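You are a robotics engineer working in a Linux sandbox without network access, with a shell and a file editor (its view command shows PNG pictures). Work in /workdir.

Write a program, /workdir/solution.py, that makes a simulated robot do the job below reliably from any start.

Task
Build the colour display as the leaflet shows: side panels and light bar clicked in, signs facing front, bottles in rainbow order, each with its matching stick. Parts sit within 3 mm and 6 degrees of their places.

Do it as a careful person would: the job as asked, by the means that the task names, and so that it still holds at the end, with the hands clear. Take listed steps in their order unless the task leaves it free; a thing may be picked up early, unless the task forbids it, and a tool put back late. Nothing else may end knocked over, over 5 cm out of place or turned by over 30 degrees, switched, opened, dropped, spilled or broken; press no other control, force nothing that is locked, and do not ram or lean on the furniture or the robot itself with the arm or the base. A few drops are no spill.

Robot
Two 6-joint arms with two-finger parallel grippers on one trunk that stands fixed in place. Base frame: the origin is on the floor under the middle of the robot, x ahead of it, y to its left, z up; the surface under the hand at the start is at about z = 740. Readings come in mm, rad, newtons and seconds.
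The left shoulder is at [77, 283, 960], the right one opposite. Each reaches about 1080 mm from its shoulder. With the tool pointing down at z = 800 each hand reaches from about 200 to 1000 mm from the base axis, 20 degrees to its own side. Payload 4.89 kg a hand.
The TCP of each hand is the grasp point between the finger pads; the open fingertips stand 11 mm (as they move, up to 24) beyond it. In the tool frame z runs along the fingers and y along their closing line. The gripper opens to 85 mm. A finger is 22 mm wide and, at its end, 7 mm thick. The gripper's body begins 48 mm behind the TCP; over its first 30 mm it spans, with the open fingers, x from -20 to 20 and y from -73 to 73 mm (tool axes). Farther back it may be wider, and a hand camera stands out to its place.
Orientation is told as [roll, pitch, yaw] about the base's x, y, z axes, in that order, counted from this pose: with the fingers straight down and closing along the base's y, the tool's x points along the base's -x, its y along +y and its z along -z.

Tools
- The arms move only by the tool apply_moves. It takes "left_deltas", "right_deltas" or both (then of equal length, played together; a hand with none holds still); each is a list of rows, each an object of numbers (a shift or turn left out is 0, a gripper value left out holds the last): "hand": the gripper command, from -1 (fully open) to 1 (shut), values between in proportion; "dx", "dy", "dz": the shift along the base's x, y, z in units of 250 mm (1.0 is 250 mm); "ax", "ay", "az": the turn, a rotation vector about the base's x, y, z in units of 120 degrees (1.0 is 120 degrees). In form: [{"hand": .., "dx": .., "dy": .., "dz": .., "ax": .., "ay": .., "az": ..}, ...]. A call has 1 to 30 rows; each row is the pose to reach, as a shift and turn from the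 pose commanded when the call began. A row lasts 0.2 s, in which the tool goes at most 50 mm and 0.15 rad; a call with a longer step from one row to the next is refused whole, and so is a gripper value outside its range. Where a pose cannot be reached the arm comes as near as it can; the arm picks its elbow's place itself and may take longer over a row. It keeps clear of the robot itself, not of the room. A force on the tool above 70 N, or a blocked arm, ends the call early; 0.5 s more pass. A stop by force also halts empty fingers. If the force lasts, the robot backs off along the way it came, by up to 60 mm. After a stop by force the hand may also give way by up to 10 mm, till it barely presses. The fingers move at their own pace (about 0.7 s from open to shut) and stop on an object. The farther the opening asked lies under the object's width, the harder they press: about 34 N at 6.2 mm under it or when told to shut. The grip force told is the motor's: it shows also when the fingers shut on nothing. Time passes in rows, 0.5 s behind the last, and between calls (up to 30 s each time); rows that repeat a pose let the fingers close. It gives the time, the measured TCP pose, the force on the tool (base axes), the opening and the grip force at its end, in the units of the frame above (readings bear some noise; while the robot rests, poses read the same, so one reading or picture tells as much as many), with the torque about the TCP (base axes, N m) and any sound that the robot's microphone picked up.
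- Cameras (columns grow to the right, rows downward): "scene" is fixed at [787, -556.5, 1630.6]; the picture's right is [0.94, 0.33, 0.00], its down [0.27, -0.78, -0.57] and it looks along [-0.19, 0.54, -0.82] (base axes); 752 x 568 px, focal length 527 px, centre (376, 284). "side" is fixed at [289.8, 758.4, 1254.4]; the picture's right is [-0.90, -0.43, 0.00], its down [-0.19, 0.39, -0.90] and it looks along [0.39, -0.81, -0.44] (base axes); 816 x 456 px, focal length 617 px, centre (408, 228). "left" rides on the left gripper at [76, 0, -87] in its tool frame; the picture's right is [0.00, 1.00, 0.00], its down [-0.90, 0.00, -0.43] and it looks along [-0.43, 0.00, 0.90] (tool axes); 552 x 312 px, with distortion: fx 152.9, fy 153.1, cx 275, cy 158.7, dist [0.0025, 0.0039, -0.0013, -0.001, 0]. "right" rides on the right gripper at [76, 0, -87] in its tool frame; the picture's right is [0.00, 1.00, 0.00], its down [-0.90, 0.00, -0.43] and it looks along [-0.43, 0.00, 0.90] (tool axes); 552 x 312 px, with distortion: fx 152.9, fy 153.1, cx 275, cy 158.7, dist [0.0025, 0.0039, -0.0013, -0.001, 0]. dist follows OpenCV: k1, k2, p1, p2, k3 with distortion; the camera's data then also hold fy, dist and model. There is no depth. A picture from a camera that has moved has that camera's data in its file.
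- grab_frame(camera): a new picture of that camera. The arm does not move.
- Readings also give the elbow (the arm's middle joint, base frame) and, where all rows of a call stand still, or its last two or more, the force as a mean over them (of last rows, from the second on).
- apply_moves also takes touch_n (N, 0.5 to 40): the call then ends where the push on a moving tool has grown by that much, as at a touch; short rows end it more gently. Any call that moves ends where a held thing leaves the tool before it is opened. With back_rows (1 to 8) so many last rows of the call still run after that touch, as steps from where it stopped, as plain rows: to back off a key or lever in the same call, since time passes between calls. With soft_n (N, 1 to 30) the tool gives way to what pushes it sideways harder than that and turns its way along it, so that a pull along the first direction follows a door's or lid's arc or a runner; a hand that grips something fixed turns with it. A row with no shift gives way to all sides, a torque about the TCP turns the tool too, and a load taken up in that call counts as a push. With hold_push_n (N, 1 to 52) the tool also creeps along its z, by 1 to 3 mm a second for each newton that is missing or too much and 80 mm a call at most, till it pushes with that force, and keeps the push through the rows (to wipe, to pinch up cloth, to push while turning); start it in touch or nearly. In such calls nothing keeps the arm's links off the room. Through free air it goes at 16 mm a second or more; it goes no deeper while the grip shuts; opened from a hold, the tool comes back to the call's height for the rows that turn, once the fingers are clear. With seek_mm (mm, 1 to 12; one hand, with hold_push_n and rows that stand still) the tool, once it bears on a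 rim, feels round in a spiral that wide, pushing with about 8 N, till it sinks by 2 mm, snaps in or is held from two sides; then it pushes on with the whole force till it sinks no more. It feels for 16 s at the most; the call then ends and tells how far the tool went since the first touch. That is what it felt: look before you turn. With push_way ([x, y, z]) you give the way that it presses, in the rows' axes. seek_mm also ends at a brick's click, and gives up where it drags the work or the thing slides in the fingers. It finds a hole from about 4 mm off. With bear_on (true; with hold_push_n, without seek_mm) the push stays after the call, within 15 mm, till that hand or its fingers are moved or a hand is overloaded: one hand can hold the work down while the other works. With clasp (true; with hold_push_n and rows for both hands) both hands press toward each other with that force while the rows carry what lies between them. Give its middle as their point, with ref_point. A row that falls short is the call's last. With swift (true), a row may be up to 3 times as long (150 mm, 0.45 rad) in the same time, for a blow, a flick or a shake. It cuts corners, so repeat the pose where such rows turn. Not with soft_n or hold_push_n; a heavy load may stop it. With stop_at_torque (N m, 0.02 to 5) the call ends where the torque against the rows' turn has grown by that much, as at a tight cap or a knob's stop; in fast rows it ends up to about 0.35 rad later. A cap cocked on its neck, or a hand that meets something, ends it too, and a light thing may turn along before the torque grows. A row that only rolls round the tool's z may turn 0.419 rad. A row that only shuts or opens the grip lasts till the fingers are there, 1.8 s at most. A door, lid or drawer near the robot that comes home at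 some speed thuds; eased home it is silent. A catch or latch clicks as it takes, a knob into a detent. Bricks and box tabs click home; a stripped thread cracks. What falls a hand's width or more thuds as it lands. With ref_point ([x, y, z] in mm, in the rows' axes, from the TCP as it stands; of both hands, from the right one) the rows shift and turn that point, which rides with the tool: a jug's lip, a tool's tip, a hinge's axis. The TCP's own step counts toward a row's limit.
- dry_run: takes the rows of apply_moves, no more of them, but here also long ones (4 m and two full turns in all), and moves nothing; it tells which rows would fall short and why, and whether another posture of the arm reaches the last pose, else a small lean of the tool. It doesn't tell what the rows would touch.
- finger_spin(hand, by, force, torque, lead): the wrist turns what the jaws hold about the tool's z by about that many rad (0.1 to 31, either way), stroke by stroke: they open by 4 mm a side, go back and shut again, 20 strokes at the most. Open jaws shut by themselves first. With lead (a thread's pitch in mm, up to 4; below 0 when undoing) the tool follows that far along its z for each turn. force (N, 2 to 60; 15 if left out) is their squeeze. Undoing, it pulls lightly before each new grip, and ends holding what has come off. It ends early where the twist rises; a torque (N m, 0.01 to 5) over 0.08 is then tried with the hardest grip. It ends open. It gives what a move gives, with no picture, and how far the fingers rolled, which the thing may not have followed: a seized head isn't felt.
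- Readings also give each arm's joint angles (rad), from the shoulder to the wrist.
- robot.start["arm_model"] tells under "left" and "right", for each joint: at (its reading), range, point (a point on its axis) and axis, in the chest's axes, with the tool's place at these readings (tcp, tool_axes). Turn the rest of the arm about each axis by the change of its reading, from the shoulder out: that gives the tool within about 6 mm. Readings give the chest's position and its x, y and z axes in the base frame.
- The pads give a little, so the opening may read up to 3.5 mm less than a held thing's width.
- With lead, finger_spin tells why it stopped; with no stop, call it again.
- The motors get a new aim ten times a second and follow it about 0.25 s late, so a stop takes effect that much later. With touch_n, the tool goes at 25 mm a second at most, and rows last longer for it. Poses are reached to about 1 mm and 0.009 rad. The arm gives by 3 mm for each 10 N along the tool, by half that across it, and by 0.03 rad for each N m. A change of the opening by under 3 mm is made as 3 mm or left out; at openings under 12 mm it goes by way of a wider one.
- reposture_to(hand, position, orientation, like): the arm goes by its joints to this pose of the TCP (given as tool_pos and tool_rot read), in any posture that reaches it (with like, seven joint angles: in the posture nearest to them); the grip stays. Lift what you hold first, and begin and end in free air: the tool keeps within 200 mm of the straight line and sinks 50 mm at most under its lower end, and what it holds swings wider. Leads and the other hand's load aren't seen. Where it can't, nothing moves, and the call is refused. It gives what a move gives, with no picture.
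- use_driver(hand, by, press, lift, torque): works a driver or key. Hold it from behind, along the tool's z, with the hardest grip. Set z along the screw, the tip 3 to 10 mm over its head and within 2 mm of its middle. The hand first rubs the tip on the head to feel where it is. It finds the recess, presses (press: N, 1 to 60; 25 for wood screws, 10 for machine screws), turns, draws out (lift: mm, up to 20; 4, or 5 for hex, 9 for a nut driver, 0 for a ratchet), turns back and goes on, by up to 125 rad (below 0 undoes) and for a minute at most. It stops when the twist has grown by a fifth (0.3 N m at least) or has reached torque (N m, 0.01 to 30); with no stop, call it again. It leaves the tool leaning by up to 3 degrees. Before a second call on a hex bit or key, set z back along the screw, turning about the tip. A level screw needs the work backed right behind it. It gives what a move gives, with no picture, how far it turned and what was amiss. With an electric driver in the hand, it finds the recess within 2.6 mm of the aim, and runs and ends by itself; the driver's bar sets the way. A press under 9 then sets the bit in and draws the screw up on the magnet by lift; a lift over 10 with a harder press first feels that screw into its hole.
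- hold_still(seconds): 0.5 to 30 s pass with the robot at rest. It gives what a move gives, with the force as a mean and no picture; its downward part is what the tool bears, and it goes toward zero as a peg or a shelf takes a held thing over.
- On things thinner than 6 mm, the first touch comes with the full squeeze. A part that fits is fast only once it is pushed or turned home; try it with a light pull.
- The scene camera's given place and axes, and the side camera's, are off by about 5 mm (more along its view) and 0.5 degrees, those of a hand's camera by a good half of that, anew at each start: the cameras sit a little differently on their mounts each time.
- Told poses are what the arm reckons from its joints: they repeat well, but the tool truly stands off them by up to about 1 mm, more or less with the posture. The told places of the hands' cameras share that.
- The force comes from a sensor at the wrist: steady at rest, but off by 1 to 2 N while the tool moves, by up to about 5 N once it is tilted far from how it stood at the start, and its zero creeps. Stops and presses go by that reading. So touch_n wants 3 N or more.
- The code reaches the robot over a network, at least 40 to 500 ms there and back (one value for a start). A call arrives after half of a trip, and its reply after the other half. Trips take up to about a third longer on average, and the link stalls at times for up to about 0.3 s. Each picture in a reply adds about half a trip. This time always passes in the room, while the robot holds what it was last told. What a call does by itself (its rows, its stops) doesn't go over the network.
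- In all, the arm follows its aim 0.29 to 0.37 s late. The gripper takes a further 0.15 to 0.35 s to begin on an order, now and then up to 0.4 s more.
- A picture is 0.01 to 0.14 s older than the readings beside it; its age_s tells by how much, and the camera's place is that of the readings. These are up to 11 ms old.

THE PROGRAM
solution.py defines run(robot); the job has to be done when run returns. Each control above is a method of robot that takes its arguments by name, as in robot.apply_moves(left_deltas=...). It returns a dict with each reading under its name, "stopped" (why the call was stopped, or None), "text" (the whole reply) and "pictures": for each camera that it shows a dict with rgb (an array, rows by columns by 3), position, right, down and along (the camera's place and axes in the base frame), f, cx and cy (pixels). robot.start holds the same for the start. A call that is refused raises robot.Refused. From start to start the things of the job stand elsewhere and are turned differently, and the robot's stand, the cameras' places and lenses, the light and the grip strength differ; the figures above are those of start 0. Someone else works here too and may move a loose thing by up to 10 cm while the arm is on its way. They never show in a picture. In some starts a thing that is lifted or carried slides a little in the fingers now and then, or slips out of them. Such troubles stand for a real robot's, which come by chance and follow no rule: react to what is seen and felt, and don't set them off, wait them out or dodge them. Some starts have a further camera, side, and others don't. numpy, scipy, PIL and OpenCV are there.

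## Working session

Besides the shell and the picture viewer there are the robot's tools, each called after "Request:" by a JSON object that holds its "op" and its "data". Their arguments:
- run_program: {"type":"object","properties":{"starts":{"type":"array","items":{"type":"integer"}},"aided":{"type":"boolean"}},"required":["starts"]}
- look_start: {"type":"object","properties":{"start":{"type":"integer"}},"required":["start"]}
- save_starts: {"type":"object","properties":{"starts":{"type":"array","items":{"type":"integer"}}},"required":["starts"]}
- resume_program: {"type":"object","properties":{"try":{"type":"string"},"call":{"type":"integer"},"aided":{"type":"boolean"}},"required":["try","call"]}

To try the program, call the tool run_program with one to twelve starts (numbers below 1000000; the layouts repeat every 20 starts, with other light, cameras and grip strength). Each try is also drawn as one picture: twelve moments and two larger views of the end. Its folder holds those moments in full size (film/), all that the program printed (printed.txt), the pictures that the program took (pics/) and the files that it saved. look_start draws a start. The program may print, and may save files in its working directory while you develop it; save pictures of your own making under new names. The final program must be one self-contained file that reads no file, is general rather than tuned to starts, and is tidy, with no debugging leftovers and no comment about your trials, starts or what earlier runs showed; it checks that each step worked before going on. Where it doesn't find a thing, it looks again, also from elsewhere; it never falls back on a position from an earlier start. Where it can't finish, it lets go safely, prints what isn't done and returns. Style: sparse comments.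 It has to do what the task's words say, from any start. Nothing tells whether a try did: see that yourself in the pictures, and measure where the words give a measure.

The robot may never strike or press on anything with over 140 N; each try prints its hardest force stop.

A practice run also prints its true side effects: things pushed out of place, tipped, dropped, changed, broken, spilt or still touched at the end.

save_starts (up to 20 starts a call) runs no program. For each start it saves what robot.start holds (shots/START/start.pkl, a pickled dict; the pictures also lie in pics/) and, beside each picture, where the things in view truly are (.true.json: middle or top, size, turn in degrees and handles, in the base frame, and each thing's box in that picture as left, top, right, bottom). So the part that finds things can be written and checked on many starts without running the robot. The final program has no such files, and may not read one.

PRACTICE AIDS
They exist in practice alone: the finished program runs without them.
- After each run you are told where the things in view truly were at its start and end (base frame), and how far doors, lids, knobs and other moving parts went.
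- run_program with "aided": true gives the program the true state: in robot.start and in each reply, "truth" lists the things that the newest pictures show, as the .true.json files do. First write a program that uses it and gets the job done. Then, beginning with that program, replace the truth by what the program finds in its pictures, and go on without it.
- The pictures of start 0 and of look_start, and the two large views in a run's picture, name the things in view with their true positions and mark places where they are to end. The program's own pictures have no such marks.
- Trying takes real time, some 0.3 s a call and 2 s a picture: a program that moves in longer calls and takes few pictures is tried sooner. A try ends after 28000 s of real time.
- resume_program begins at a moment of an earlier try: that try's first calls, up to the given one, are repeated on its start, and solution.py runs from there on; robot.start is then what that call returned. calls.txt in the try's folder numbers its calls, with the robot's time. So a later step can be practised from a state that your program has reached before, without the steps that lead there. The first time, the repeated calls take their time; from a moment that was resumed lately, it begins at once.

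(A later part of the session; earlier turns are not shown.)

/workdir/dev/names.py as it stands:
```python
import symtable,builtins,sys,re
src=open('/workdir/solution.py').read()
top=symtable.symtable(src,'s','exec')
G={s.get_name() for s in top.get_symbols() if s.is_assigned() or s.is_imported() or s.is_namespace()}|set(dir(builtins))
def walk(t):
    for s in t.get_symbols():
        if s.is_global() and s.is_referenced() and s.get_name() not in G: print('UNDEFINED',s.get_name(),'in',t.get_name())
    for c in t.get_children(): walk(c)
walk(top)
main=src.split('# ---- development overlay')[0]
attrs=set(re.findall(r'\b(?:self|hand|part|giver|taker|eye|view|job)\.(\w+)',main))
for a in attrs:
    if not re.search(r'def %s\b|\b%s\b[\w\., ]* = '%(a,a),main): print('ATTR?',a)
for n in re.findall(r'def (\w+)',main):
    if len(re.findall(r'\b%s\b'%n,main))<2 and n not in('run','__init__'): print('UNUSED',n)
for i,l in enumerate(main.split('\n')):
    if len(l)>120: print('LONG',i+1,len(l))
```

```bash
cd /workdir; ls; ls -d */053* 2>/dev/null | head; cat dev/l.sh; cat dev/mk.sh; wc -l src/*.py
```

```text
__pycache__
dev
pics
runs
shots
solution.py
src
start0
v
runs/053_start174
runs/053_start176
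runs/053_start177
runs/053_start178
# l.sh RUN T0 T1 [exclude-regex]
awk -v a=$2 -v b=$3 '$1>=a && $1<=b' /workdir/runs/$1/log.txt | grep -v -E "${4:-zzzz}" | sed -E 's/ +/ /g; s/\[ /[/g; s/ \]/]/g; s/<run_path>.Failed: //; s/.attempt., .safe., .mount., //; s/([0-9])\.([] ])/\1\2/g; s/-0([] ])/0\1/g' | cut -c1-170
cd /workdir; cat src/[a-y]_*.py $@ > solution.py; python3 -m py_compile solution.py; python3 dev/names.py; wc -l solution.py; date
  166 src/a_geo.py
  290 src/b_kit.py
  300 src/c_vis.py
  160 src/d_hand.py
  830 src/e_job.py
   87 src/z_dev.py
 1833 total
```

```bash
cd /workdir; cat src/e_job.py | head -430
```

```text
# ---------------------------------------------------------------- the job

# the leaflet leans behind the kit
BACKDROP = Shape([Solid(None, np.r_[grid((200, 340), across(480), 0), grid(340, across(480), 260)])])
BOARD = Shape([box(None, (-113, 172), (-387, 387), (-9, -1))])
FIELD = np.arange(-220, 225, 4), np.arange(-480, 480, 4)
OVER_BOARD = [(-30, -150, 175, -10), (90, 80, 175, 10), (-30, 200, 155, -10), (90, 270, 175, 0), (-30, 350, 155, -10)]
BEFORE_BOARD = [(-110, 330, 130, 10), (-130, 190, 110, 0), (-110, 60, 130, 10)]
# slant, depth, opening
HOOKS = [(35, 3, 16), (35, 8, 20), (35, 14, 24), (35, 22, 30), (25, 14, 20), (25, 22, 24), (45, 8, 22), (45, 14, 28)]
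FALLEN = [pose(yaw=yaw) @ pose(**side) for yaw in range(0, 360, 12)
          for side in ({}, {"roll": 90}, {"pitch": 90}, {"pitch": -90}, {"pitch": 180})]
LEVEL = [pose(roll=roll, yaw=yaw) for yaw in range(0, 360, 2) for roll in (-6, 0, 6)]


class Job:
    def __init__(self, robot):
        self.robot = robot
        self.hands = [Hand(robot, "left"), Hand(robot, "right")]
        self.base = Part("base", BASE, None, (0, 0, 0), 0)
        self.parts = leaflet(self.base)
        self.board, self.holders, self.first_sight = [], [], None
        self.done = set()

    # ---- getting about

    def other(self, hand):
        return self.hands[hand is self.hands[0]]

    def things(self, without=None):
        parts = [p for p in [self.base] + self.parts if p is not without and p.pose is not None]
        return [(p.shape, p.pose) for p in parts] + self.holders

    def ground(self, without, margin, extra=()):
        return Ground(self.things(without) + list(extra), self.base.pose[2, 3], margin)

    def travel(self, hand, goal, exact=True):
        """Goes to the goal by a low way that is clear of the known things. An inexact goal may be raised."""
        ground = self.ground(hand.part, 10, [(BACKDROP, self.base.pose)])
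        body = np.r_[hand.shape.skin[::7], gripper(2 * round(hand.opening / 2)).skin[::7]]
        if hand.part:
            body = np.r_[hand.shape.skin[::7], apply(inv(hand.grip), hand.part.shape.skin[::3])]

        def lift(T, clearance=max(20, hand.slack)):
            return max(0, ground.lift(apply(T, body)) + clearance)

        if not exact:
            goal = moved(goal, UP * lift(goal))
        front, ways = -self.base.pose[:3, 0], []
        for first, last in product((0, 45, 90, 135) if hand.part else (0, 90), repeat=2):
            a, b = moved(hand.aim, first * front), moved(goal, last * front)
            way = [hand.aim] + line(hand.aim, a, 12) + line(a, b, 12) + line(b, goal, 12)
            at = np.array([T[:3, 3] for T in way])
            run = np.r_[0, norm(np.diff(at[:, :2], axis=0), axis=1).cumsum()]
            needed = at[:, 2] + [lift(T) for T in way]
            heights = (needed - 2 * np.maximum(abs(run - run[:, None]) - 12, 0)).max(1)
            cost = len(way) * (heights.mean() - at[:, 2].min() + 40) + 10 * heights.max()
            ways.append((cost, [moved(T, UP * (z - T[2, 3])) for T, z in zip(way, heights)]))
        way = min(ways, key=lambda w: w[0])[1]
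        path = line(hand.aim, way[0], 40) + [way[0]]
        for T, after in zip(way, way[1:] + way[-1:]):
            shift, turn = gap(path[-1], after)
            if norm(shift) > 40 or norm(turn) > 0.12 or T is way[-1]:
                path += line(path[-1], T, 45)
        hand.follow(path + [way[-1]] + line(way[-1], goal, 30) + [goal], exact)

    def park(self, hand):
        spot = self.base.pose @ pose((-130, 480 * hand.outward, 220)) @ DOWN
        if norm(gap(spot, hand.pose)[0]) > 50:
            self.travel(hand, spot, exact=False)

    def back_off(self, hand, by=60):
        hand.shift(UP * by)
        hand.settle()

    def by_nearness(self, *poses):
        return sorted(self.hands, key=lambda h: max(norm(T[:2, 3] - h.shoulder) for T in poses) + 120 * h.dazzled)

    # ---- looking

    def view(self, hand, reply=None):
        reply = reply or self.robot.grab_frame(camera=hand.side)
        return View(reply["pictures"][hand.side], hand, [(h.shape, h.pose) for h in self.hands])

    def look(self, hand, at, pitch=-10, yaw=0):
        """A picture with the shut fingers at this place in the base's frame."""
        hand.opening = 0
        self.travel(hand, self.base.pose @ pose(at, pitch=pitch, yaw=yaw) @ DOWN, exact=False)
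        return self.view(hand)

    def look_round(self, hand, part, offsets):
        points = apply(inv(self.base.pose) @ part.pose, part.shape.skin)
        top = np.r_[points[:, :2].mean(0), points[:, 2].max()]
        return [self.look(hand, top + (x, y * hand.outward, z), yaw=yaw * hand.outward) for x, y, z, yaw in offsets]

    def survey(self, hand, spots=OVER_BOARD):
        self.park(self.other(hand))
        return [self.look(hand, (x, y * hand.outward, z), pitch) for x, y, z, pitch in spots]

    def find_base(self):
        views = [self.view(hand, self.robot.start) for hand in self.hands]
        places = grid(np.arange(300, 1000, 10), np.arange(-500, 500, 10), 765)
        for x in (500, 700, None):
            found = Evidence(BASE, views, []).search(
                places, [pose(yaw=yaw) for yaw in range(-90, 90, 10)], (5, 5, 0, 0, 0, 3))
            fits = [refine(BASE, found[0][0] @ pose(yaw=yaw), [view], [], (8, 8, 8, 0, 0, 3))
                    for view in views for yaw in (0, 180)]
            T, share = max(fits, key=lambda f: f[1])
            if share > 0.6:
                self.base.pose = T
                return
            for hand in self.hands if x else ():
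                hand.follow(line(hand.aim, pose((x, 200 * hand.outward, 1080)) @ DOWN, 40), exact=False)
                views.append(self.view(hand))
        raise Failed("the base isn't to be seen")

    def calibrate(self, hand):
        self.park(self.other(hand))
        side = hand.outward
        views = [self.look(hand, (0, 100 * side, 215), 15)]
        self.base.pose = refine(BASE, self.base.pose, views, [], (8, 8, 8, 0, 0, 3), reaches=(7, 4, 2))[0]
        for rise in (0, 25):
            spots = [(0, 50 * side, 22, 0), (10, -20 * side, -25, 0), (0, 60, 0, 90), (0, -60, 0, -90)]
            views += [self.look(hand, (x, y, 100 + rise), pitch, yaw) for x, y, pitch, yaw in spots]
            self.base.pose, share = calibrate(hand, views, self.base.pose)
            hand.dazzled = np.mean([view.dazzled for view in views]) > 0.5
            if share > (0.35 if hand.dazzled else 0.7):
                return views
        raise Failed("the %s camera doesn't show the base clearly" % hand.side)

    def measure(self, part, T, views):
        """The pose near T that fits the pictures best, and the share of its edges that they show."""
        others = self.things(part)
        if tilt(T) > 12 or abs(T[2, 3] - self.base.pose[2, 3] - part.stand) > 3.5:
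            T, share = refine(part.shape, T, views, others, (3, 3, 3, 8, 8, 4 * part.play[2]), T @ pose(part.pivot))
            axis = max(np.r_[T[:3, :3].T, -T[:3, :3].T], key=lambda a: a[2])
            pivot = pose(apply(T, part.pivot))
            flat = moved(pivot, turn=np.cross(axis, UP)) @ inv(pivot) @ T
            return favour_first([refine(part.shape, flat, views, others, (2, 2, 2, 0.5, 0.5, 3), pivot), (T, share)],
                                0.05)
        upright = pose((*T[:2, 3], self.base.pose[2, 3] + part.stand), yaw=heading(T))
        starts = [upright @ pose((0, 0, 0), *lean) for lean in part.leans]
        return favour_first([refine(part.shape, T, views, others, (2, 2, 0.3, *part.play)) for T in starts])

    def evidence(self, part, shape, views):
        before = None if part.home is None else Evidence(shape, *self.first_sight)
        return Evidence(shape, views, [thing for thing in self.things(part) if thing[0].marks], before)

    def standing(self, part, views):
        """Fits and ratings of the part as it stands somewhere on the board."""
        level = part.stand + part.shape.marks[0][2][:, 2].mean()
        evidence = self.evidence(part, part.shape, views)
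        guesses = evidence.search(
            apply(self.base.pose, grid(*FIELD, level)), [self.base.pose @ pose(yaw=yaw) for yaw in part.turns],
            (3, 3, 0, 0, 0, 3 * (len(part.turns) > 1)))
        guesses = [T @ pose(yaw=yaw) for T, rating in guesses[:2] if rating > 0.2 for yaw in {0, 180} & {*part.turns}]
        return [(*self.measure(part, T, views), evidence.rate(T[None])[0]) for T in guesses]

    def lying(self, part, views):
        """Fits and ratings of the part in any pose in which it rests on something."""
        ground, places = self.ground(part, 5), apply(self.base.pose, grid(*FIELD, np.arange(-7, 200, 5)))
        places = places[ground.depths(places) > -max(40, 10 + np.median(part.size))]
        places = places[::13 if isinstance(part, Header) else 1]
        for shape in (part.shape, *part.other_looks):
            evidence = self.evidence(part, shape, views)
            if shape is BAR_PEGS:
                fits = [self.measure(part, T @ pose(4 * UP, pitch=pitch) @ pose(-4 * UP), views)
                        for T, _ in evidence.search(places, LEVEL, (2, 2, 2, 2, 0, 1)) for pitch in (-90, 90, 180)]
            else:
                guesses = [evidence.roam(*guess) for guess in evidence.search(places, FALLEN, (3, 3, 3, 10, 10, 10))]
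                fits = [self.close_in(part, T, views) for T, rating in guesses if rating > 0.25]
            if shape is part.shape:
                fits += [self.measure(part, part.seat @ pose(at), views)
                         for at in ((0, 0, 0), *grid((0, 4, 8), 0, part.depth))]
            for T, share in fits:
                floating = ramp(ground.fall(apply(T, shape.skin)), 12, 14)
                shown = sum(len(group[1]) for view in views for group in outline(view, shape, T, self.things(part)))
                rating = evidence.rate(np.array(part.flips(T))).max() - 0.05 - 0.4 * floating
                yield T, share * min(1, shown / 100), rating

    def close_in(self, part, T, views, by=0):
        """Measures from a guess, which may be the wrong way round or slid along the part; `by` favours the guess."""
        T, share = favour_first([self.measure(part, self.measure(part, T, views)[0], views) for T in part.flips(T)], by)
        if share > 0.25 and part.size[1] > 100:
            slides = sorted(range(-42, 43, 7), key=abs)
            T = favour_first([self.measure(part, T @ pose((0, y, 0)), views) for y in slides], by)[0]
        return favour_first([self.measure(part, T, views) for T in part.flips(T)], by) if share > 0.15 else (T, share)

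    def buried(self, part, T):
        """The share of the part that this pose puts inside other things or under the table."""
        points = apply(T, part.shape.skin[::5])
        inside = points[:, 2] < self.base.pose[2, 3] - 12
        for shape, S in self.things(part) + self.board:
            for solid in shape.solids:
                inside |= (apply(inv(S), points) @ solid.planes[:, :3].T + solid.planes[:, 3]).max(1) < -1.5
        return inside.mean()

    def spot(self, part, views, fallen, least):
        """Seeks the part all over the board; tells whether it was found."""
        found = [*self.standing(part, views), *(self.lying(part, views) if fallen else ())]
        found = [f for f in found if f[2] > 0.1 and self.buried(part, f[0]) < 0.42]
        T, share, rating = max(found, key=lambda f: f[1] + f[2], default=(None, 0, 0))
        part.found = share + rating > least
        if part.found:
            part.pose = part.right_way_round(T, views)
        return part.found

    def take_stock(self):
        self.find_base()
        views, surveys = [], []
        for hand in self.hands:
            views += self.calibrate(hand)
            surveys += self.survey(hand)
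        self.board = [(BOARD, self.base.pose)]
        for part in sorted(self.parts, key=lambda p: -len(p.shape.skin)):
            if not self.spot(part, views + surveys, False, 0.55):
                self.attempt(self.seek, part, 1)
            if part.found and part.holder:
                self.holders.append((part.holder, part.pose))
        panels = [p for p in self.parts[:2] if p.found]
        for panel, T in zip(panels, sorted((p.pose for p in panels), key=lambda T: T[1, 3])):
            panel.pose = T
        self.first_sight = surveys, [thing for thing in self.things() if thing[0].marks]

    def seek(self, part):
        """Finds a part that isn't where it was: first round there, then everywhere."""
        views = []
        if part.pose is not None:
            hand = self.by_nearness(part.pose)[0]
            self.park(self.other(hand))
            x, y, _ = apply(inv(self.base.pose) @ part.pose, part.middle)
            views += [self.look(hand, (x + dx, y + dy * hand.outward, 130), yaw=yaw * hand.outward)
                      for dx, dy, yaw in ((-30, -90, 0), (80, -20, 0), (60, 50, -90), (0, 90, 0))]
            self.follow_board(views, self.base)
            if self.spot(part, views, True, 1):
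                return
        views += [view for hand in self.hands for view in self.survey(hand, OVER_BOARD + BEFORE_BOARD)]
        if not self.spot(part, views, True, 0.8):
            part.tries -= 3
            raise Failed("it isn't to be seen")

    def follow_board(self, views, on):
        """The base slides easily and takes along what is on it."""
        others = self.things(self.base)
        T, share = refine(BASE, self.base.pose, views, others, (2, 2, 0.4, 0, 0, 0.3))
        if share < 0.6:
            T, share = favour_first([(T, share), refine(BASE, self.base.pose, views, others, (8, 8, 0.4, 0, 0, 3),
                                                        reaches=(12, 8, 5, 3, 2, 1.5))])
        if share > 0.4:
            slide = T @ inv(self.base.pose)
            for part in self.done | {self.base}:
                part.pose = slide @ part.pose
        if on is not self.base:
            T, share = refine(on.shape, on.pose, views, self.things(on), (1, 1, 0.4, 0, 0, 0.2))
            if share > 0.4:
                on.pose = T

    def inspect_grip(self, hand):
        """Has the other hand look at how the held part sits in the fingers; gives the views."""
        part, eye = hand.part, self.other(hand)
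        views = [self.view(hand)]
        x, y, z = apply(inv(self.base.pose) @ part.pose, part.middle)
        eye.opening = 0
        for dx, dy, roll, pitch in ((-20, 165, -25, 0), (-130, 130, -20, -20)):
            at = (x + dx, y + dy * eye.outward, z + 50)
            self.travel(eye, self.base.pose @ pose(at, roll * eye.outward, pitch) @ DOWN, exact=False)
            views.append(self.view(eye))
        self.park(eye)
        self.follow_board(views, part.on)
        self.fit_grip(hand, views, (2, 0.2, 3, 0.4, 4, 0.2), (0, -6, 6), 0.35)
        if part.home is not None and hand.reaches(moved(part.home @ hand.grip, 60 * UP)):
            hand.source = part.home @ hand.grip
        if part.on is not self.base and not self.check(part.on, views):
            self.done.discard(part.on)
            raise Failed("the %s has come off" % part.on.name)
        return views

    def fit_grip(self, hand, views, spread, turns, least):
        """Fits how the held part sits in the fingers; it may have slid down or turned between them."""
        part, pads = hand.part, hand.pose @ pose((0, 0, 12))
        guesses = [(pads @ pose(pitch=turn) @ inv(pads) @ part.pose, spread) for turn in turns]
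        guesses += [(moved(part.pose, -slide * UP), np.maximum(spread, (0, 0, 2, 0, 0, 0)))
                    for slide in np.arange(4, max(17, hand.slack + 2), 4)]
        others, wide = self.things(part), np.multiply(spread, (4, 1, 3, 1, 1, 1))
        fits = [refine(part.shape, T, views, others, spread, pads, (3, 2, 1.5, 1.5)) for T, spread in guesses]
        if len(views) > 1:
            fits += [refine(part.shape, T, views, others, wide, pads, (14, 10, 7, 4, 2, 1.5)) for T, _ in guesses[::3]]
        T, share = favour_first(fits)
        if share > least:
            part.pose, hand.grip = T, inv(T) @ hand.pose

    # ---- taking

    def plan(self, part):
        """A hand, a turn of the part's frame, a grip and an opening that serve where it stands and at its seat."""
        ground = self.ground(part, 0)
        opened, roomy = (gripper(2 * round(part.width / 2) + more).skin for more in (8, 14))
        for hand in self.by_nearness(part.pose, part.seat) if tilt(part.pose) < 40 else ():
            self.park(self.other(hand))
            options = []
            for turn, grip in product(part.alike, part.grips):
                take, put = part.pose @ pose(yaw=turn) @ grip, part.seat @ grip
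                twists = [heading(T @ DOWN) + 20 * hand.outward for T in (take, put)]
                tight = max(0, ground.lift(apply(take, roomy)))
                cost = 50 * tight + 3 * tilt(grip @ DOWN) + max(map(abs, twists)) + 2 * abs(turn) * (turn < 180)
                if ground.lift(apply(take, opened)) < 8 and (part.missed(take) < 2 or part.in_holder()):
                    options.append((cost, turn, grip, take, put, tight))
            for _, turn, grip, take, put, tight in sorted(options, key=lambda o: o[0])[:3]:
                if hand.reaches(moved(take, 45 * UP), take, blend(take, moved(put, 90 * UP), 0.5),
                                moved(put, (part.depth + 25) * UP), put):
                    return hand, turn, grip, part.width + (8 if tight else 14)
        return None

    def take(self, part):
        """Looks at the part from close by and grips it, unless it turns out to be in its seat."""
        plan = self.plan(part)
        if not plan:
            return self.take_fallen(part)
        hand, turn, grip, opening = plan
        part.pose = part.pose @ pose(yaw=turn)
        aside = -90 if abs(grip[1, 1]) > 0.5 else 0
        views = self.look_round(hand, part, [(-10, aside, 60, 0)])
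        hand.opening = opening
        self.travel(hand, part.pose @ moved(grip, 60 * UP), exact=False)
        views.append(self.view(hand))
        self.follow_board(views, self.base)
        T, share = self.measure(part, part.pose, views)
        if share < (0.2 if hand.dazzled else 0.7 if isinstance(part, Shelf) else 0.42):
            raise Failed("it isn't where it was")
        part.pose, part.home = T, T if part.home is None else part.home
        if part.in_seat() and not part.clicks:
            return None
        if tilt(T) < 3:
            square = pose(apply(T, (0, 0, grip[2, 3] - 12)), yaw=heading(T)) @ pose((0, 0, 12 - grip[2, 3]))
            # the fingers square a thin part, any other keeps its lean
            T, grip = (square, grip) if part.width < 10 else (T, inv(T) @ square @ grip)
        part.misses.append(T @ grip)
        above = T @ moved(grip, 40 * UP)
        hand.follow(line(hand.aim, above, 20) + [above])
        if hand.shift(-40 * T[:3, 2], 5, touch_n=8):
            raise Failed("the fingers met something")
        hand.close_on(part, grip, part.width, part.width - 1.5)
        if isinstance(part, Shelf) and self.measure(part, T, [self.view(hand)])[1] < 0.6 * share:
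            hand.let_go()
            raise Failed("it was moved")
        hand.shift(20 * UP, 6)
        return hand

    def take_fallen(self, part):
        """Picks up a part that lies, and passes it to the other hand's proper grip."""
        giver = self.by_nearness(part.pose)[0]
        taker = self.other(giver)
        self.park(taker)
        views = self.look_round(giver, part, [(70, 20, 60, -90), (50, -20, 70, 0), (-70, 40, 45, 0), (-40, -60, 60, 0)])
        T, share = self.close_in(part, part.pose, views, 0.04)
        if share < 0.3:
            raise Failed("it isn't where it was")
        part.pose = part.right_way_round(T, views)
        for *way, path in self.ways_to_raise(part):
            if giver.reaches(moved(path[0], 60 * UP), *path[::3], path[-1]):
                self.raise_edge(giver, part, *way, path)
                return self.bring(giver)
        for _, tool, width, askew, T, meeting, grip in self.ways_to_pass(giver, part)[:30]:
            path = [moved(tool, 60 * UP), tool]
            if grip is None and giver.reaches(*path):
                self.pinch(giver, part, T, tool, width, askew)
                giver.source = self.roomy_place(giver)
                part.shunts += 1
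                raise Failed("it had to be laid where there is more room")
            if (grip is not None and giver.reaches(*path, meeting @ inv(T) @ tool)
                    and taker.reaches(meeting @ grip @ pose((0, 0, -250)))):
                self.pinch(giver, part, T, tool, width, askew)
                return self.pass_over(giver, meeting, grip)
        part.shunts += 1
        self.drag(giver, part)
        raise Failed("it had to be drawn to where there is more room")

    def approach(self, hand, part, tool):
        """Feels along the tool to a little beyond this pose; gives the length of that way and whether it touched."""
        ground, back = self.ground(part, 5), 35
        while back < 140 and ground.lift(apply(tool @ pose((0, 0, -back)), gripper(hand.opening).skin)) > -10:
            back += 10
        part.misses.append(tool)
        self.travel(hand, tool @ pose((0, 0, -back)))
        return back, hand.shift((back + 4) * tool[:3, 2], 2.2, touch_n=4)

    def pinch(self, hand, part, T, tool, width, askew):
        """Grips the part just over what it lies on and lifts it."""
        hand.opening = 2 * round(width / 2) + 8
        back, touched = self.approach(hand, part, tool)
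        if touched:
            hand.shift(-tool[:3, 2] * (0.4 + fingertip(width) - fingertip(width + 8)))
        hand.close_on(part, inv(T) @ hand.pose, width, 1.5 if askew else None)
        self.lift_out(hand, (35 - back) * tool[:3, 2] + 25 * UP, 7.5)

    def lift_out(self, hand, by, margin):
        """Lifts the held part and draws it out from under the shelf."""
        part = hand.part
        hand.shift(by, 6)
        near, = self.surroundings(part, (0,))
        roof = Ground([thing for thing in self.things(part) if thing[0] is SHELF], 0, margin)
        body = np.r_[apply(part.pose, part.shape.skin[::3]), apply(hand.pose, hand.shape.skin[::10])]

        def cost(way):
            bumps = [max(0, near.lift(body + share * way)) for share in np.linspace(0.2, 1, 7)]
            return 100 * (roof.lift(body + way) > 15) + 10 * np.mean(bumps) + 0.3 * norm(way)

        ways = [apply(pose(yaw=yaw), (length, 0, 0)) for length in range(0, 76, 15) for yaw in range(0, 360, 45)]
        hand.shift(min(ways, key=cost), 3, touch_n=3)
        hand.settle()

    def ways_to_raise(self, part):
        """Paths that pinch an edge at a slant and raise it till the part lies along the fingers, best first.

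        Each comes after its place on the rim, the opening and the grip in which it ends.
        """
        (near, close, wide), starts = self.surroundings(part, (0, 2.5, 5)), []
        for place, (slant, depth, opening), yaw in product(part.rims(), HOOKS, (0, 180)):
            rim, body = part.pose @ place, gripper(opening).skin[::3]
            tool = hook(rim, slant, depth, opening, yaw)
            if tilt(tool @ DOWN) < 57 and close.lift(apply(tool, body)) < 1 and part.missed(place) < 2:
                tight = np.clip(wide.lift(apply(tool, body)) + 2, 0, (8, 200)) @ (4, 1.5)
                cost = (slant + 8 * max(0, slant - 38) - 3 * depth + tight + 70 * abs(rim[2, 0])
                        + 0.2 * abs(heading(tool @ DOWN)) + 0.5 * abs(apply(inv(place), part.middle)[0]))
                starts.append((cost + 80 * part.missed(place), place, slant, depth, opening, yaw))
        for _, place, slant, depth, opening, yaw in sorted(starts, key=lambda s: s[0])[:80]:
            T, rim, jammed = part.pose, part.pose @ place, 0
            path = [hook(rim, slant, depth, opening, yaw)]
```

```bash
cd /workdir; cat src/e_job.py | tail -n +431
```

```text
            for slant in range(slant - 5, -1, -5):
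                core = apply(T, part.core)
                foot = pose(core[(near.depths(core).clip(max=-2) + 0.05 * core @ rim[:3, 2]).argmax()])
                T = moved(foot, turn=np.radians(5) * rim[:3, 0]) @ inv(foot) @ T
                jammed = max(jammed, (near.depths(apply(T, part.core)) > 8).mean())
                path.append(hook(T @ place, slant, depth + 4, part.width, yaw))
            if jammed < 0.02 and max(near.lift(apply(tool, gripper(8).skin[::3])) for tool in path) < 1:
                yield place, opening, inv(T) @ path[-1], path

    def raise_edge(self, hand, part, place, opening, grip, path):
        part.misses.append(place)
        hand.opening, inward = opening, 7 * (part.pose @ place)[:3, 2]
        touched = self.approach(hand, part, moved(path[0], -inward))[1]
        hand.shift(inward + 0.6 * touched * UP, 3, touch_n=15)
        hand.open(0)
        hand.play([T for a, b in zip([hand.aim] + path[1:], path[1:]) for T in line(a, b, 5)], touch_n=15)
        hand.close_on(part, grip, part.width)
        self.lift_out(hand, 15 * UP, 20)

    def ways_to_drag(self, part):
        """Shifts that take the part past everything to where the fingers have room, each after its cost."""
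        near, wide = self.surroundings(part, (0, 2.5))
        core = apply(part.pose, part.core)
        core = core[near.depths(core) <= max(0, np.median(near.depths(core)))]
        pinches = [(apply(tool, gripper(2 * round(np.ptp(points[:, 1]) / 2) + 8).skin[::7]), lever)
                   for tool, points, lever, _ in list(part.pinches())[::3]]
        pinches += [(apply(hook(part.pose @ place, *HOOKS[0], yaw), gripper(16).skin[::7]), 0)
                    for place in part.rims() for yaw in (0, 180)]
        along, ways = unit(part.pose[:3, part.size.argmax()] * (1, 1, 0)), []
        for yaw, length in product(range(0, 360, 30), (25, 45, 70, 100)):
            way = apply(pose(yaw=yaw), length * along)
            bump = max(near.lift(core + share * way) for share in np.linspace(0, 1, 12))
            tight = min((8 * max(0, wide.lift(body + way)) + 0.3 * lever for body, lever in pinches), default=0)
            outside = abs(apply(inv(self.base.pose), core.mean(0) + way)[:2]) > (155, 400)
            ways.append((40 * max(0, bump) + tight + 100 * outside.any() + 0.2 * length
                         + 100 * part.missed(moved(part.pose, 25 * unit(way))), way))
        return sorted(ways, key=lambda w: w[0])

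    def drag(self, hand, part):
        """Sets the shut fingertips on a part that can't be pinched and draws it into the open."""
        ground, own = self.surroundings(part, (0,))[0], Ground([(part.shape, part.pose)], 0, 0)
        skin, body = apply(part.pose, part.shape.skin), gripper(0).skin[::5]
        top, ways, options = skin[own.depths(skin) < 0.5], self.ways_to_drag(part)[:5], []
        for at, yaw, pitch in product(top[::1 + len(top) // 60], (0, 90 * hand.outward), (0, -20, -40)):
            tool = pose(at, pitch=pitch) @ pose(yaw=-yaw) @ DOWN @ pose((0, 0, -fingertip(0)))
            tool = moved(tool, UP * own.lift(apply(tool, body)))
            options += [(cost + norm(at - top.mean(0)) - pitch / 2 + 30 * part.missed(tool), tool, way)
                        for cost, way in ways
                        if max(ground.lift(apply(tool, body) + share * way) for share in np.linspace(0, 1, 8)) < 0]
        for _, tool, way in sorted(options, key=lambda o: o[0])[:10]:
            if hand.reaches(moved(tool, 60 * UP), tool, moved(tool, way)):
                part.misses.append(moved(part.pose, 25 * unit(way)))
                hand.opening = 0
                self.approach(hand, part, tool)
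                hand.shift(way, 3, hold_push_n=4, push_way=[0, 0, -1])
                return hand.settle()
        raise Failed("it lies where the fingers can't get at it")

    def surroundings(self, part, margins):
        level = self.base.pose[2, 3]
        x, _, z = apply(inv(self.base.pose) @ part.pose, part.shape.skin).T
        behind_part = self.base.pose @ pose((8 + max(0, (x - z / 2).max() - 200), 0, 0))
        return [Ground(self.things(part) + self.board + [(BACKDROP, behind_part if margin < 5 else self.base.pose)],
                       level - 10, margin, level + 68) for margin in margins]

    def roomy_place(self, hand):
        """The tool's pose for laying the held part on a free piece of the board."""
        part = hand.part
        grounds = [self.ground(part, margin) for margin in (2.5, 10, 17.5)]
        body = np.r_[apply(inv(hand.grip), part.shape.skin[::5]), hand.shape.skin[::20]]
        lay = hand.source @ inv(hand.grip)
        x, y = lay[:2, part.size.argmax()]
        along_board = np.degrees(np.arctan(x / (y + 1e-9)))
        drop = self.base.pose[2, 3] - apply(hand.source, body)[:, 2].min()
        middle = apply(lay, part.middle)
        tools = [pose((*spot[:2], middle[2] + drop), yaw=yaw) @ pose(-middle) @ hand.source for yaw in (0, along_board)
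                 for spot in apply(self.base.pose, grid(np.arange(-100, 131, 5), np.arange(-300, 301, 20), 0))]
        tools.sort(key=lambda T: 0.03 * norm(gap(hand.source, T)[0])
                   + np.clip([g.lift(apply(T, body)) for g in grounds], 0, 5) @ (20, 5, 3))
        return next((T for T in tools[:60:6] if hand.reaches(moved(T, 60 * UP), T)), hand.source)

    def ways_to_pinch(self, part):
        """Pinches for which there is room, best first: cost, the tool's pose, the width, how askew it is."""
        grounds, ways = self.surroundings(part, (0, 2.5, 5)), []
        for (pinch, points, lever, askew), yaw, aside in product(part.pinches(), (0, 180), (0, -2.5, 2.5)):
            tool, width = pinch @ pose((0, aside, 0), yaw=yaw), np.ptp(points[:, 1])
            body = apply(tool, gripper(2 * round(width / 2) + 8).skin[::3])
            lift = max(0, grounds[0].lift(body))
            held = apply(inv(moved(pinch, UP * lift)) @ pinch, points)
            held = held[(abs(held[:, 0]) < 11) & (held[:, 2] < fingertip(width + 4))]
            touching = min((side * held[:, 1] > width / 2 - 1).sum() for side in (-1, 1))
            if touching > 2:
                tight = np.clip([g.lift(body) - lift for g in grounds[1:]], 0, 8) @ (10, 5)
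                tool = moved(tool, UP * lift)
                cost = (tilt(tool @ DOWN) + 70 * abs(tool[2, 1]) + 0.2 * abs(heading(tool @ DOWN)) + 4 * lift + tight
                        + 600 / touching + 4 * abs(aside) + 0.5 * lever + 100 * part.missed(tool))
                ways.append((cost, tool, width, askew))
        return sorted(ways, key=lambda w: w[0])

    def ways_to_pass(self, giver, part):
        """The pinches, each with the part's frame now and at the meeting and the next grip (None: lay it aside)."""
        ground, ways = self.ground(part, 10), []
        for cost, tool, width, askew in self.ways_to_pinch(part)[:250]:
            if (askew < 0.25) == (part.shunts % 2 == 0):
                ways.append((cost + 250 * (1 + part.shunts), tool, width, askew, part.pose, None, None))
            for turn, grip in product(part.alike[::max(1, len(part.alike) // 8)], part.grips + part.halfway):
                T = part.pose @ pose(yaw=turn)
                meeting, awkward = self.meeting(giver, part, inv(T) @ tool, grip, ground)
                if askew < 0.25 and awkward < 250:
                    ways.append((cost + awkward + 200 * askew, tool, width, askew, T, meeting, grip))
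        return sorted(ways, key=lambda w: w[0])

    def meeting(self, giver, part, held, grip, ground):
        """A pose of the part in which both tools point down and at each other, and how awkward it is."""
        a, b = held[:3, 2], grip[:3, 2]
        # a little askew, so that half a turn of the giver's wrist stays short of its stop
        sideways = unit(np.array([0.2, -giver.outward, 0]))
        T = np.eye(4)
        if abs(a @ b) > 0.99:
            return T, np.inf
        T[:3, :3] = Rotation.align_vectors([-UP, sideways], [unit(a + b), unit(a - b)])[0].as_matrix()
        T[:3, 3] = (self.base.pose[0, 3] - 110, 0, self.base.pose[2, 3] + 90) - apply(T, (held + grip)[:3, 3] / 2)
        hands = [apply(T @ g, gripper(20).skin[::20]) for g in (held, grip)]
        T[2, 3] += max(0, ground.lift(np.concatenate(hands + [apply(T, part.shape.skin[::10])])) + 30)
        room = cKDTree(hands[0]).query(hands[1])[0].min()
        twist, lean = (max(abs(angle(T @ g @ DOWN)) for g in (held, grip)) for angle in (heading, tilt))
        return T, (40 * max(0, 13 - room) + 3 * max(0, twist - 120) + 40 * max(0, lean - 56) + 60 * abs(a @ b)
                   + tilt(grip @ DOWN))

    def take_over(self, giver, taker, grip):
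        part = giver.part
        views = [self.view(taker), self.view(giver)]
        pads = giver.pose @ pose((0, 0, 20))
        guesses = [part.pose, Evidence(part.shape, views, []).climb(part.pose, (1.5, 0.3, 1.5, 2, 5, 1), pads)[0]]
        guesses += [moved(part.pose, slide * pads[:3, 0]) for slide in across(39, 12)]
        T = favour_first([refine(part.shape, T, views, [], (2, 1, 2, 4, 6, 2), pads) for T in guesses], 0.08)[0]
        giver.grip = inv(T) @ giver.pose
        before = T @ grip @ pose((0, 0, -45))
        taker.follow(line(taker.aim, before, 20) + line(before, T @ grip, 10))
        taker.close_on(part, grip, part.width_in(grip))

    def pass_over(self, giver, meeting, grip):
        part, taker = giver.part, self.other(giver)
        self.travel(giver, meeting @ giver.grip)
        taker.opening = opening = part.width_in(grip) + 24
        self.travel(taker, part.pose @ grip @ pose((0, 0, -70)))
        for tries_left in (2, 1, 0):
            try:
                self.take_over(giver, taker, grip)
                break
            except Failed:
                taker.shift(-60 * taker.aim[:3, 2])
                taker.open(opening)
                if not tries_left:
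                    raise
        taker.source = pose(giver.source[:3, 3], yaw=heading(giver.source @ DOWN)) @ DOWN
        giver.let_go()
        giver.open(giver.width + 6)
        giver.shift(-60 * giver.aim[:3, 2])
        self.park(giver)
        return self.bring(taker)

    def bring(self, hand):
        """Passes a part on till a hand has it from above, and brings it over its seat; gives that hand."""
        part = hand.part
        if tilt(hand.grip @ DOWN) > 45:
            ground = self.ground(part, 10)
            ways = [(*self.meeting(hand, part, hand.grip, grip, ground), grip) for grip in part.grips + part.halfway]
            meeting, _, grip = min(ways, key=lambda way: way[1])
            return self.pass_over(hand, meeting, grip)
        self.travel(hand, moved(part.seat @ hand.grip, (part.depth + 30) * UP))
        views = self.inspect_grip(hand)
        if isinstance(part, Header):
            T = part.right_way_round(part.pose, views)
            if norm(gap(T, part.pose)[1]) > 1:
                part.pose, hand.grip = T, inv(T) @ hand.pose
                return self.bring(hand)
        return hand

    # ---- putting

    def height(self, part):
        return gap(part.seat, part.pose)[0][2]

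    def aim_foot(self, hand, offset, height):
        """The pose to command for the foot to be at this offset from its seat, given how the tool truly tilts."""
        part = hand.part
        foot = hand.aim[:3, 3] + hand.pose[:3, :3] @ inv(hand.grip)[:3, 3]
        shift = apply(part.seat, (*offset, 0)) - foot
        return moved(hand.aim, (*shift[:2], height - self.height(part)))

    def hover(self, hand):
        part = hand.part
        return moved(part.seat @ pose(pitch=part.lean_in) @ hand.grip, (part.depth + max(20, hand.slack)) * UP)

    def lower(self, hand, offset, start):
        """Feels down at this offset from the seat; gives the height over it at which the part stops."""
        hand.play(line(hand.aim, self.aim_foot(hand, offset, start), 10))
        hand.feel(self.height(hand.part) + hand.part.sink)
        return self.height(hand.part)

    def feel_in(self, hand, leeway):
        """Dabs the part round its seat, likeliest place first, till it sinks in; False if it doesn't.

        A part that touches early, by no more than the leeway, is taken to hang lower in the fingers.
        """
        part = hand.part
        offsets = grid(across(3, 31), across(3, 31), 0)[:, :2]
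        covers = np.prod(ramp(0.55, abs(offsets[:, None] - offsets), 0.5), axis=2)
        doubt = 1.9 - 1.0 * abs(hand.grip[:2, 1])
        belief = (1 + norm(offsets / doubt, axis=1) ** 2) ** -2.5
        start = self.height(part)
        for _ in range(9):
            early = self.lower(hand, offsets[(covers @ belief).argmax()], start) - part.depth
            if not -3 <= early <= leeway:
                return early < 0
            if early > 2:
                hand.grip, part.pose = moved(hand.grip, early * UP), moved(part.pose, -early * UP)
            missed = apply(inv(part.seat), part.pose[:3, 3])[:2]
            belief *= 1 - 0.9 * covers[norm(offsets - missed, axis=1).argmin()]
            start = self.height(part) + 4
        return False

    def put(self, hand):
        part = hand.part
        self.travel(hand, self.hover(hand))
        views = [self.view(hand)]
        self.follow_board(views, part.on)
        if isinstance(part, (Stick, Bottle, Shelf)):
            self.fit_grip(hand, views, (0.5, 0.15, 0.3, 1, 0.7, 0.2), (0,), 0.5)
        hand.clicked = False
        for leeway in (2, 4, 4, 16, 16):
            hand.play(line(hand.aim, self.hover(hand), 20))
            if self.feel_in(hand, leeway):
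                return
            self.back_off(hand, 20)
            self.inspect_grip(hand)
        raise Failed("it doesn't go in")

    def click_in(self, hand):
        part = hand.part
        if part.sink > 0 and not hand.clicked:
            hand.press(24)
            hand.shift(UP * gap(hand.aim, hand.pose)[0], 5)
        hand.let_go()
        part.pose = part.seat
        self.back_off(hand)
        for y in (0, -50, 50) if isinstance(part, Bar) else (0, 0):
            if not hand.clicked:
                hand.opening = 0
                self.travel(hand, part.seat @ pose((0, y, 2 * part.middle[2] + 40), yaw=heading(hand.grip @ DOWN))
                            @ DOWN)
                hand.feel(25)
                proud = apply(inv(part.seat) @ hand.pose, (0, 0, fingertip(0)))[2] - 2 * part.middle[2]
                if abs(proud) > 5:
                    raise Failed("it isn't in its seat")
                hand.press(50)
                self.back_off(hand)

    def release(self, hand):
        part = hand.part
        if part.clicks:
            return self.click_in(hand)
        if part.sink > 0 and self.height(part) > 2:
            hand.shift(-UP * (self.height(part) + 3), 1.5, touch_n=10)
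        hand.let_go()
        part.pose = part.seat
        hand.shift(70 * (-hand.aim[:3, 2] if isinstance(part, Sign) else UP))
        hand.settle()

    def mount(self, part):
        if not part.found:
            self.seek(part)
        part.found = False
        hand = None if part.in_seat() and not part.clicks else self.take(part)
        if not hand:
            return True
        self.put(hand)
        self.release(hand)
        return (self.check(part, [self.view(hand)])
                or self.check(part, self.look_round(hand, part, [(-40, 60, 70, 0), (-40, -60, 70, 0)])))

    def stand_up(self, part):
        """Sweeps a part that leans in its slot upright, against the slot's wall, without gripping it."""
        hand = self.by_nearness(part.seat)[0]
        self.park(self.other(hand))

        def at(x, rise=0):
            tips = part.seat @ pose((x, 0, height + rise), pitch=pitch)
            return tips @ pose(yaw=-yaw * hand.outward) @ DOWN @ pose((0, 0, -fingertip(narrow)))

        for bias in (0, -1, 1, 0):
            height, pitch, yaw, hand.opening, narrow, strokes = part.sweeps[0]
            self.travel(hand, at(0.5, 32))
            views = [self.view(hand)]
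            self.follow_board(views, part.on)
            if self.check(part, views) and part.straight():
                return True
            if abs((inv(part.seat) @ part.pose)[1, 2]) > 0.06:
                height, pitch, yaw, hand.opening, narrow, strokes = part.sweeps[-1]
                self.travel(hand, at(0.5, 32))
            hand.follow([at(0.5, 20)] * 2)
            if not hand.feel(20, 4):
                hand.open(narrow)
                for x in np.add(strokes, bias):
                    hand.play(line(hand.aim, at(x), 1 if narrow < 10 else 2) + [at(x)], touch_n=4)
                hand.open(narrow + 10)
            self.back_off(hand, 29)
        return False

    def check(self, part, views):
        """Whether the pictures show the part in its seat."""
        others = self.things(part)
        fits = [refine(part.shape, part.seat @ pose((0, 0, 5), *lean) @ pose((0, 0, -5)), views, others,
                       (0.4, 0.4, 0.3, 0.7, 0.7, 0.2), reaches=(2, 1.5)) for lean in part.leans]
        part.pose, share = max(fits, key=lambda f: f[1])
        return part.clicks or (share > part.telling and part.in_seat())

    def free_hands(self):
        """Sets whatever is held down where it came from and raises the hands."""
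        for hand, other in (self.hands, self.hands[::-1]):
            if hand.part:
                with suppress(Failed):
                    self.park(other)
                    self.travel(hand, moved(hand.source, 30 * UP))
                with suppress(Failed):
                    hand.feel(200, 3)
                    hand.let_go()
            if hand.pose[2, 3] < self.base.pose[2, 3] + 200:
                self.back_off(hand)

    def attempt(self, action, part, tries):
        for _ in range(tries):
            try:
                if action(part):
                    return True
            except (Failed, self.robot.Refused) as trouble:
                print("%s: %s" % (part.name, trouble))
                self.free_hands()
        return False

    def review(self):
        """Looks the display over and strikes off the parts that turn out not to be in their seats."""
        views = []
        for hand in self.hands:
            self.park(self.other(hand))
            views += [self.look(hand, (x, y * hand.outward, z)) for x, y, z in ((-10, 50, 210), (-60, 170, 170))]
        self.follow_board(views, self.parts[3] if self.parts[3] in self.done else self.base)
        self.done = {part for part in self.done if self.check(part, views)}

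    def install(self, part):
        """Mounts the part, after what it rests on, while they have tries left; tells whether it is done."""
        needs = self.parts[:2] if isinstance(part, Shelf) else {part.on} - {self.base}
        while part not in self.done and part.tries > 0 and all(map(self.install, needs)):
            part.tries -= 1
            if self.attempt(self.mount, part, 1):
                self.done.add(part)
        return part in self.done

    def assemble(self):
        for part in self.parts:
            part.tries = 7
        for _, step in groupby(self.parts, lambda p: (type(p), p.on)):
            step = [part for part in step if part not in self.done]
            for part in step:
                self.install(part)
            if step and isinstance(step[0], Stick):
                for part in self.parts:
                    if part in self.done and part.sweeps and part.on is step[0].on:
                        self.attempt(self.stand_up, part, 2)

    def build(self):
        for hand in self.hands:
            hand.settle()
        self.take_stock()
        for _ in range(3):
            self.assemble()
            for part in self.parts:
                if part in self.done and part.sweeps and not part.straight():
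                    self.attempt(self.stand_up, part, 2)
            self.review()
            if not self.amiss():
                break
        for hand in self.hands:
            self.park(hand)

    def amiss(self):
        return [part.name for part in self.parts if not (part in self.done and part.straight())]


def run(robot):
    job = Job(robot)
    try:
        job.build()
    except (Failed, robot.Refused) as trouble:
        print("Stopped:", trouble)
        if job.base.pose is not None:
            job.free_hands()
    missing = job.amiss()
    print("Not done: " + ", ".join(missing) if missing else "The display is built.")
```

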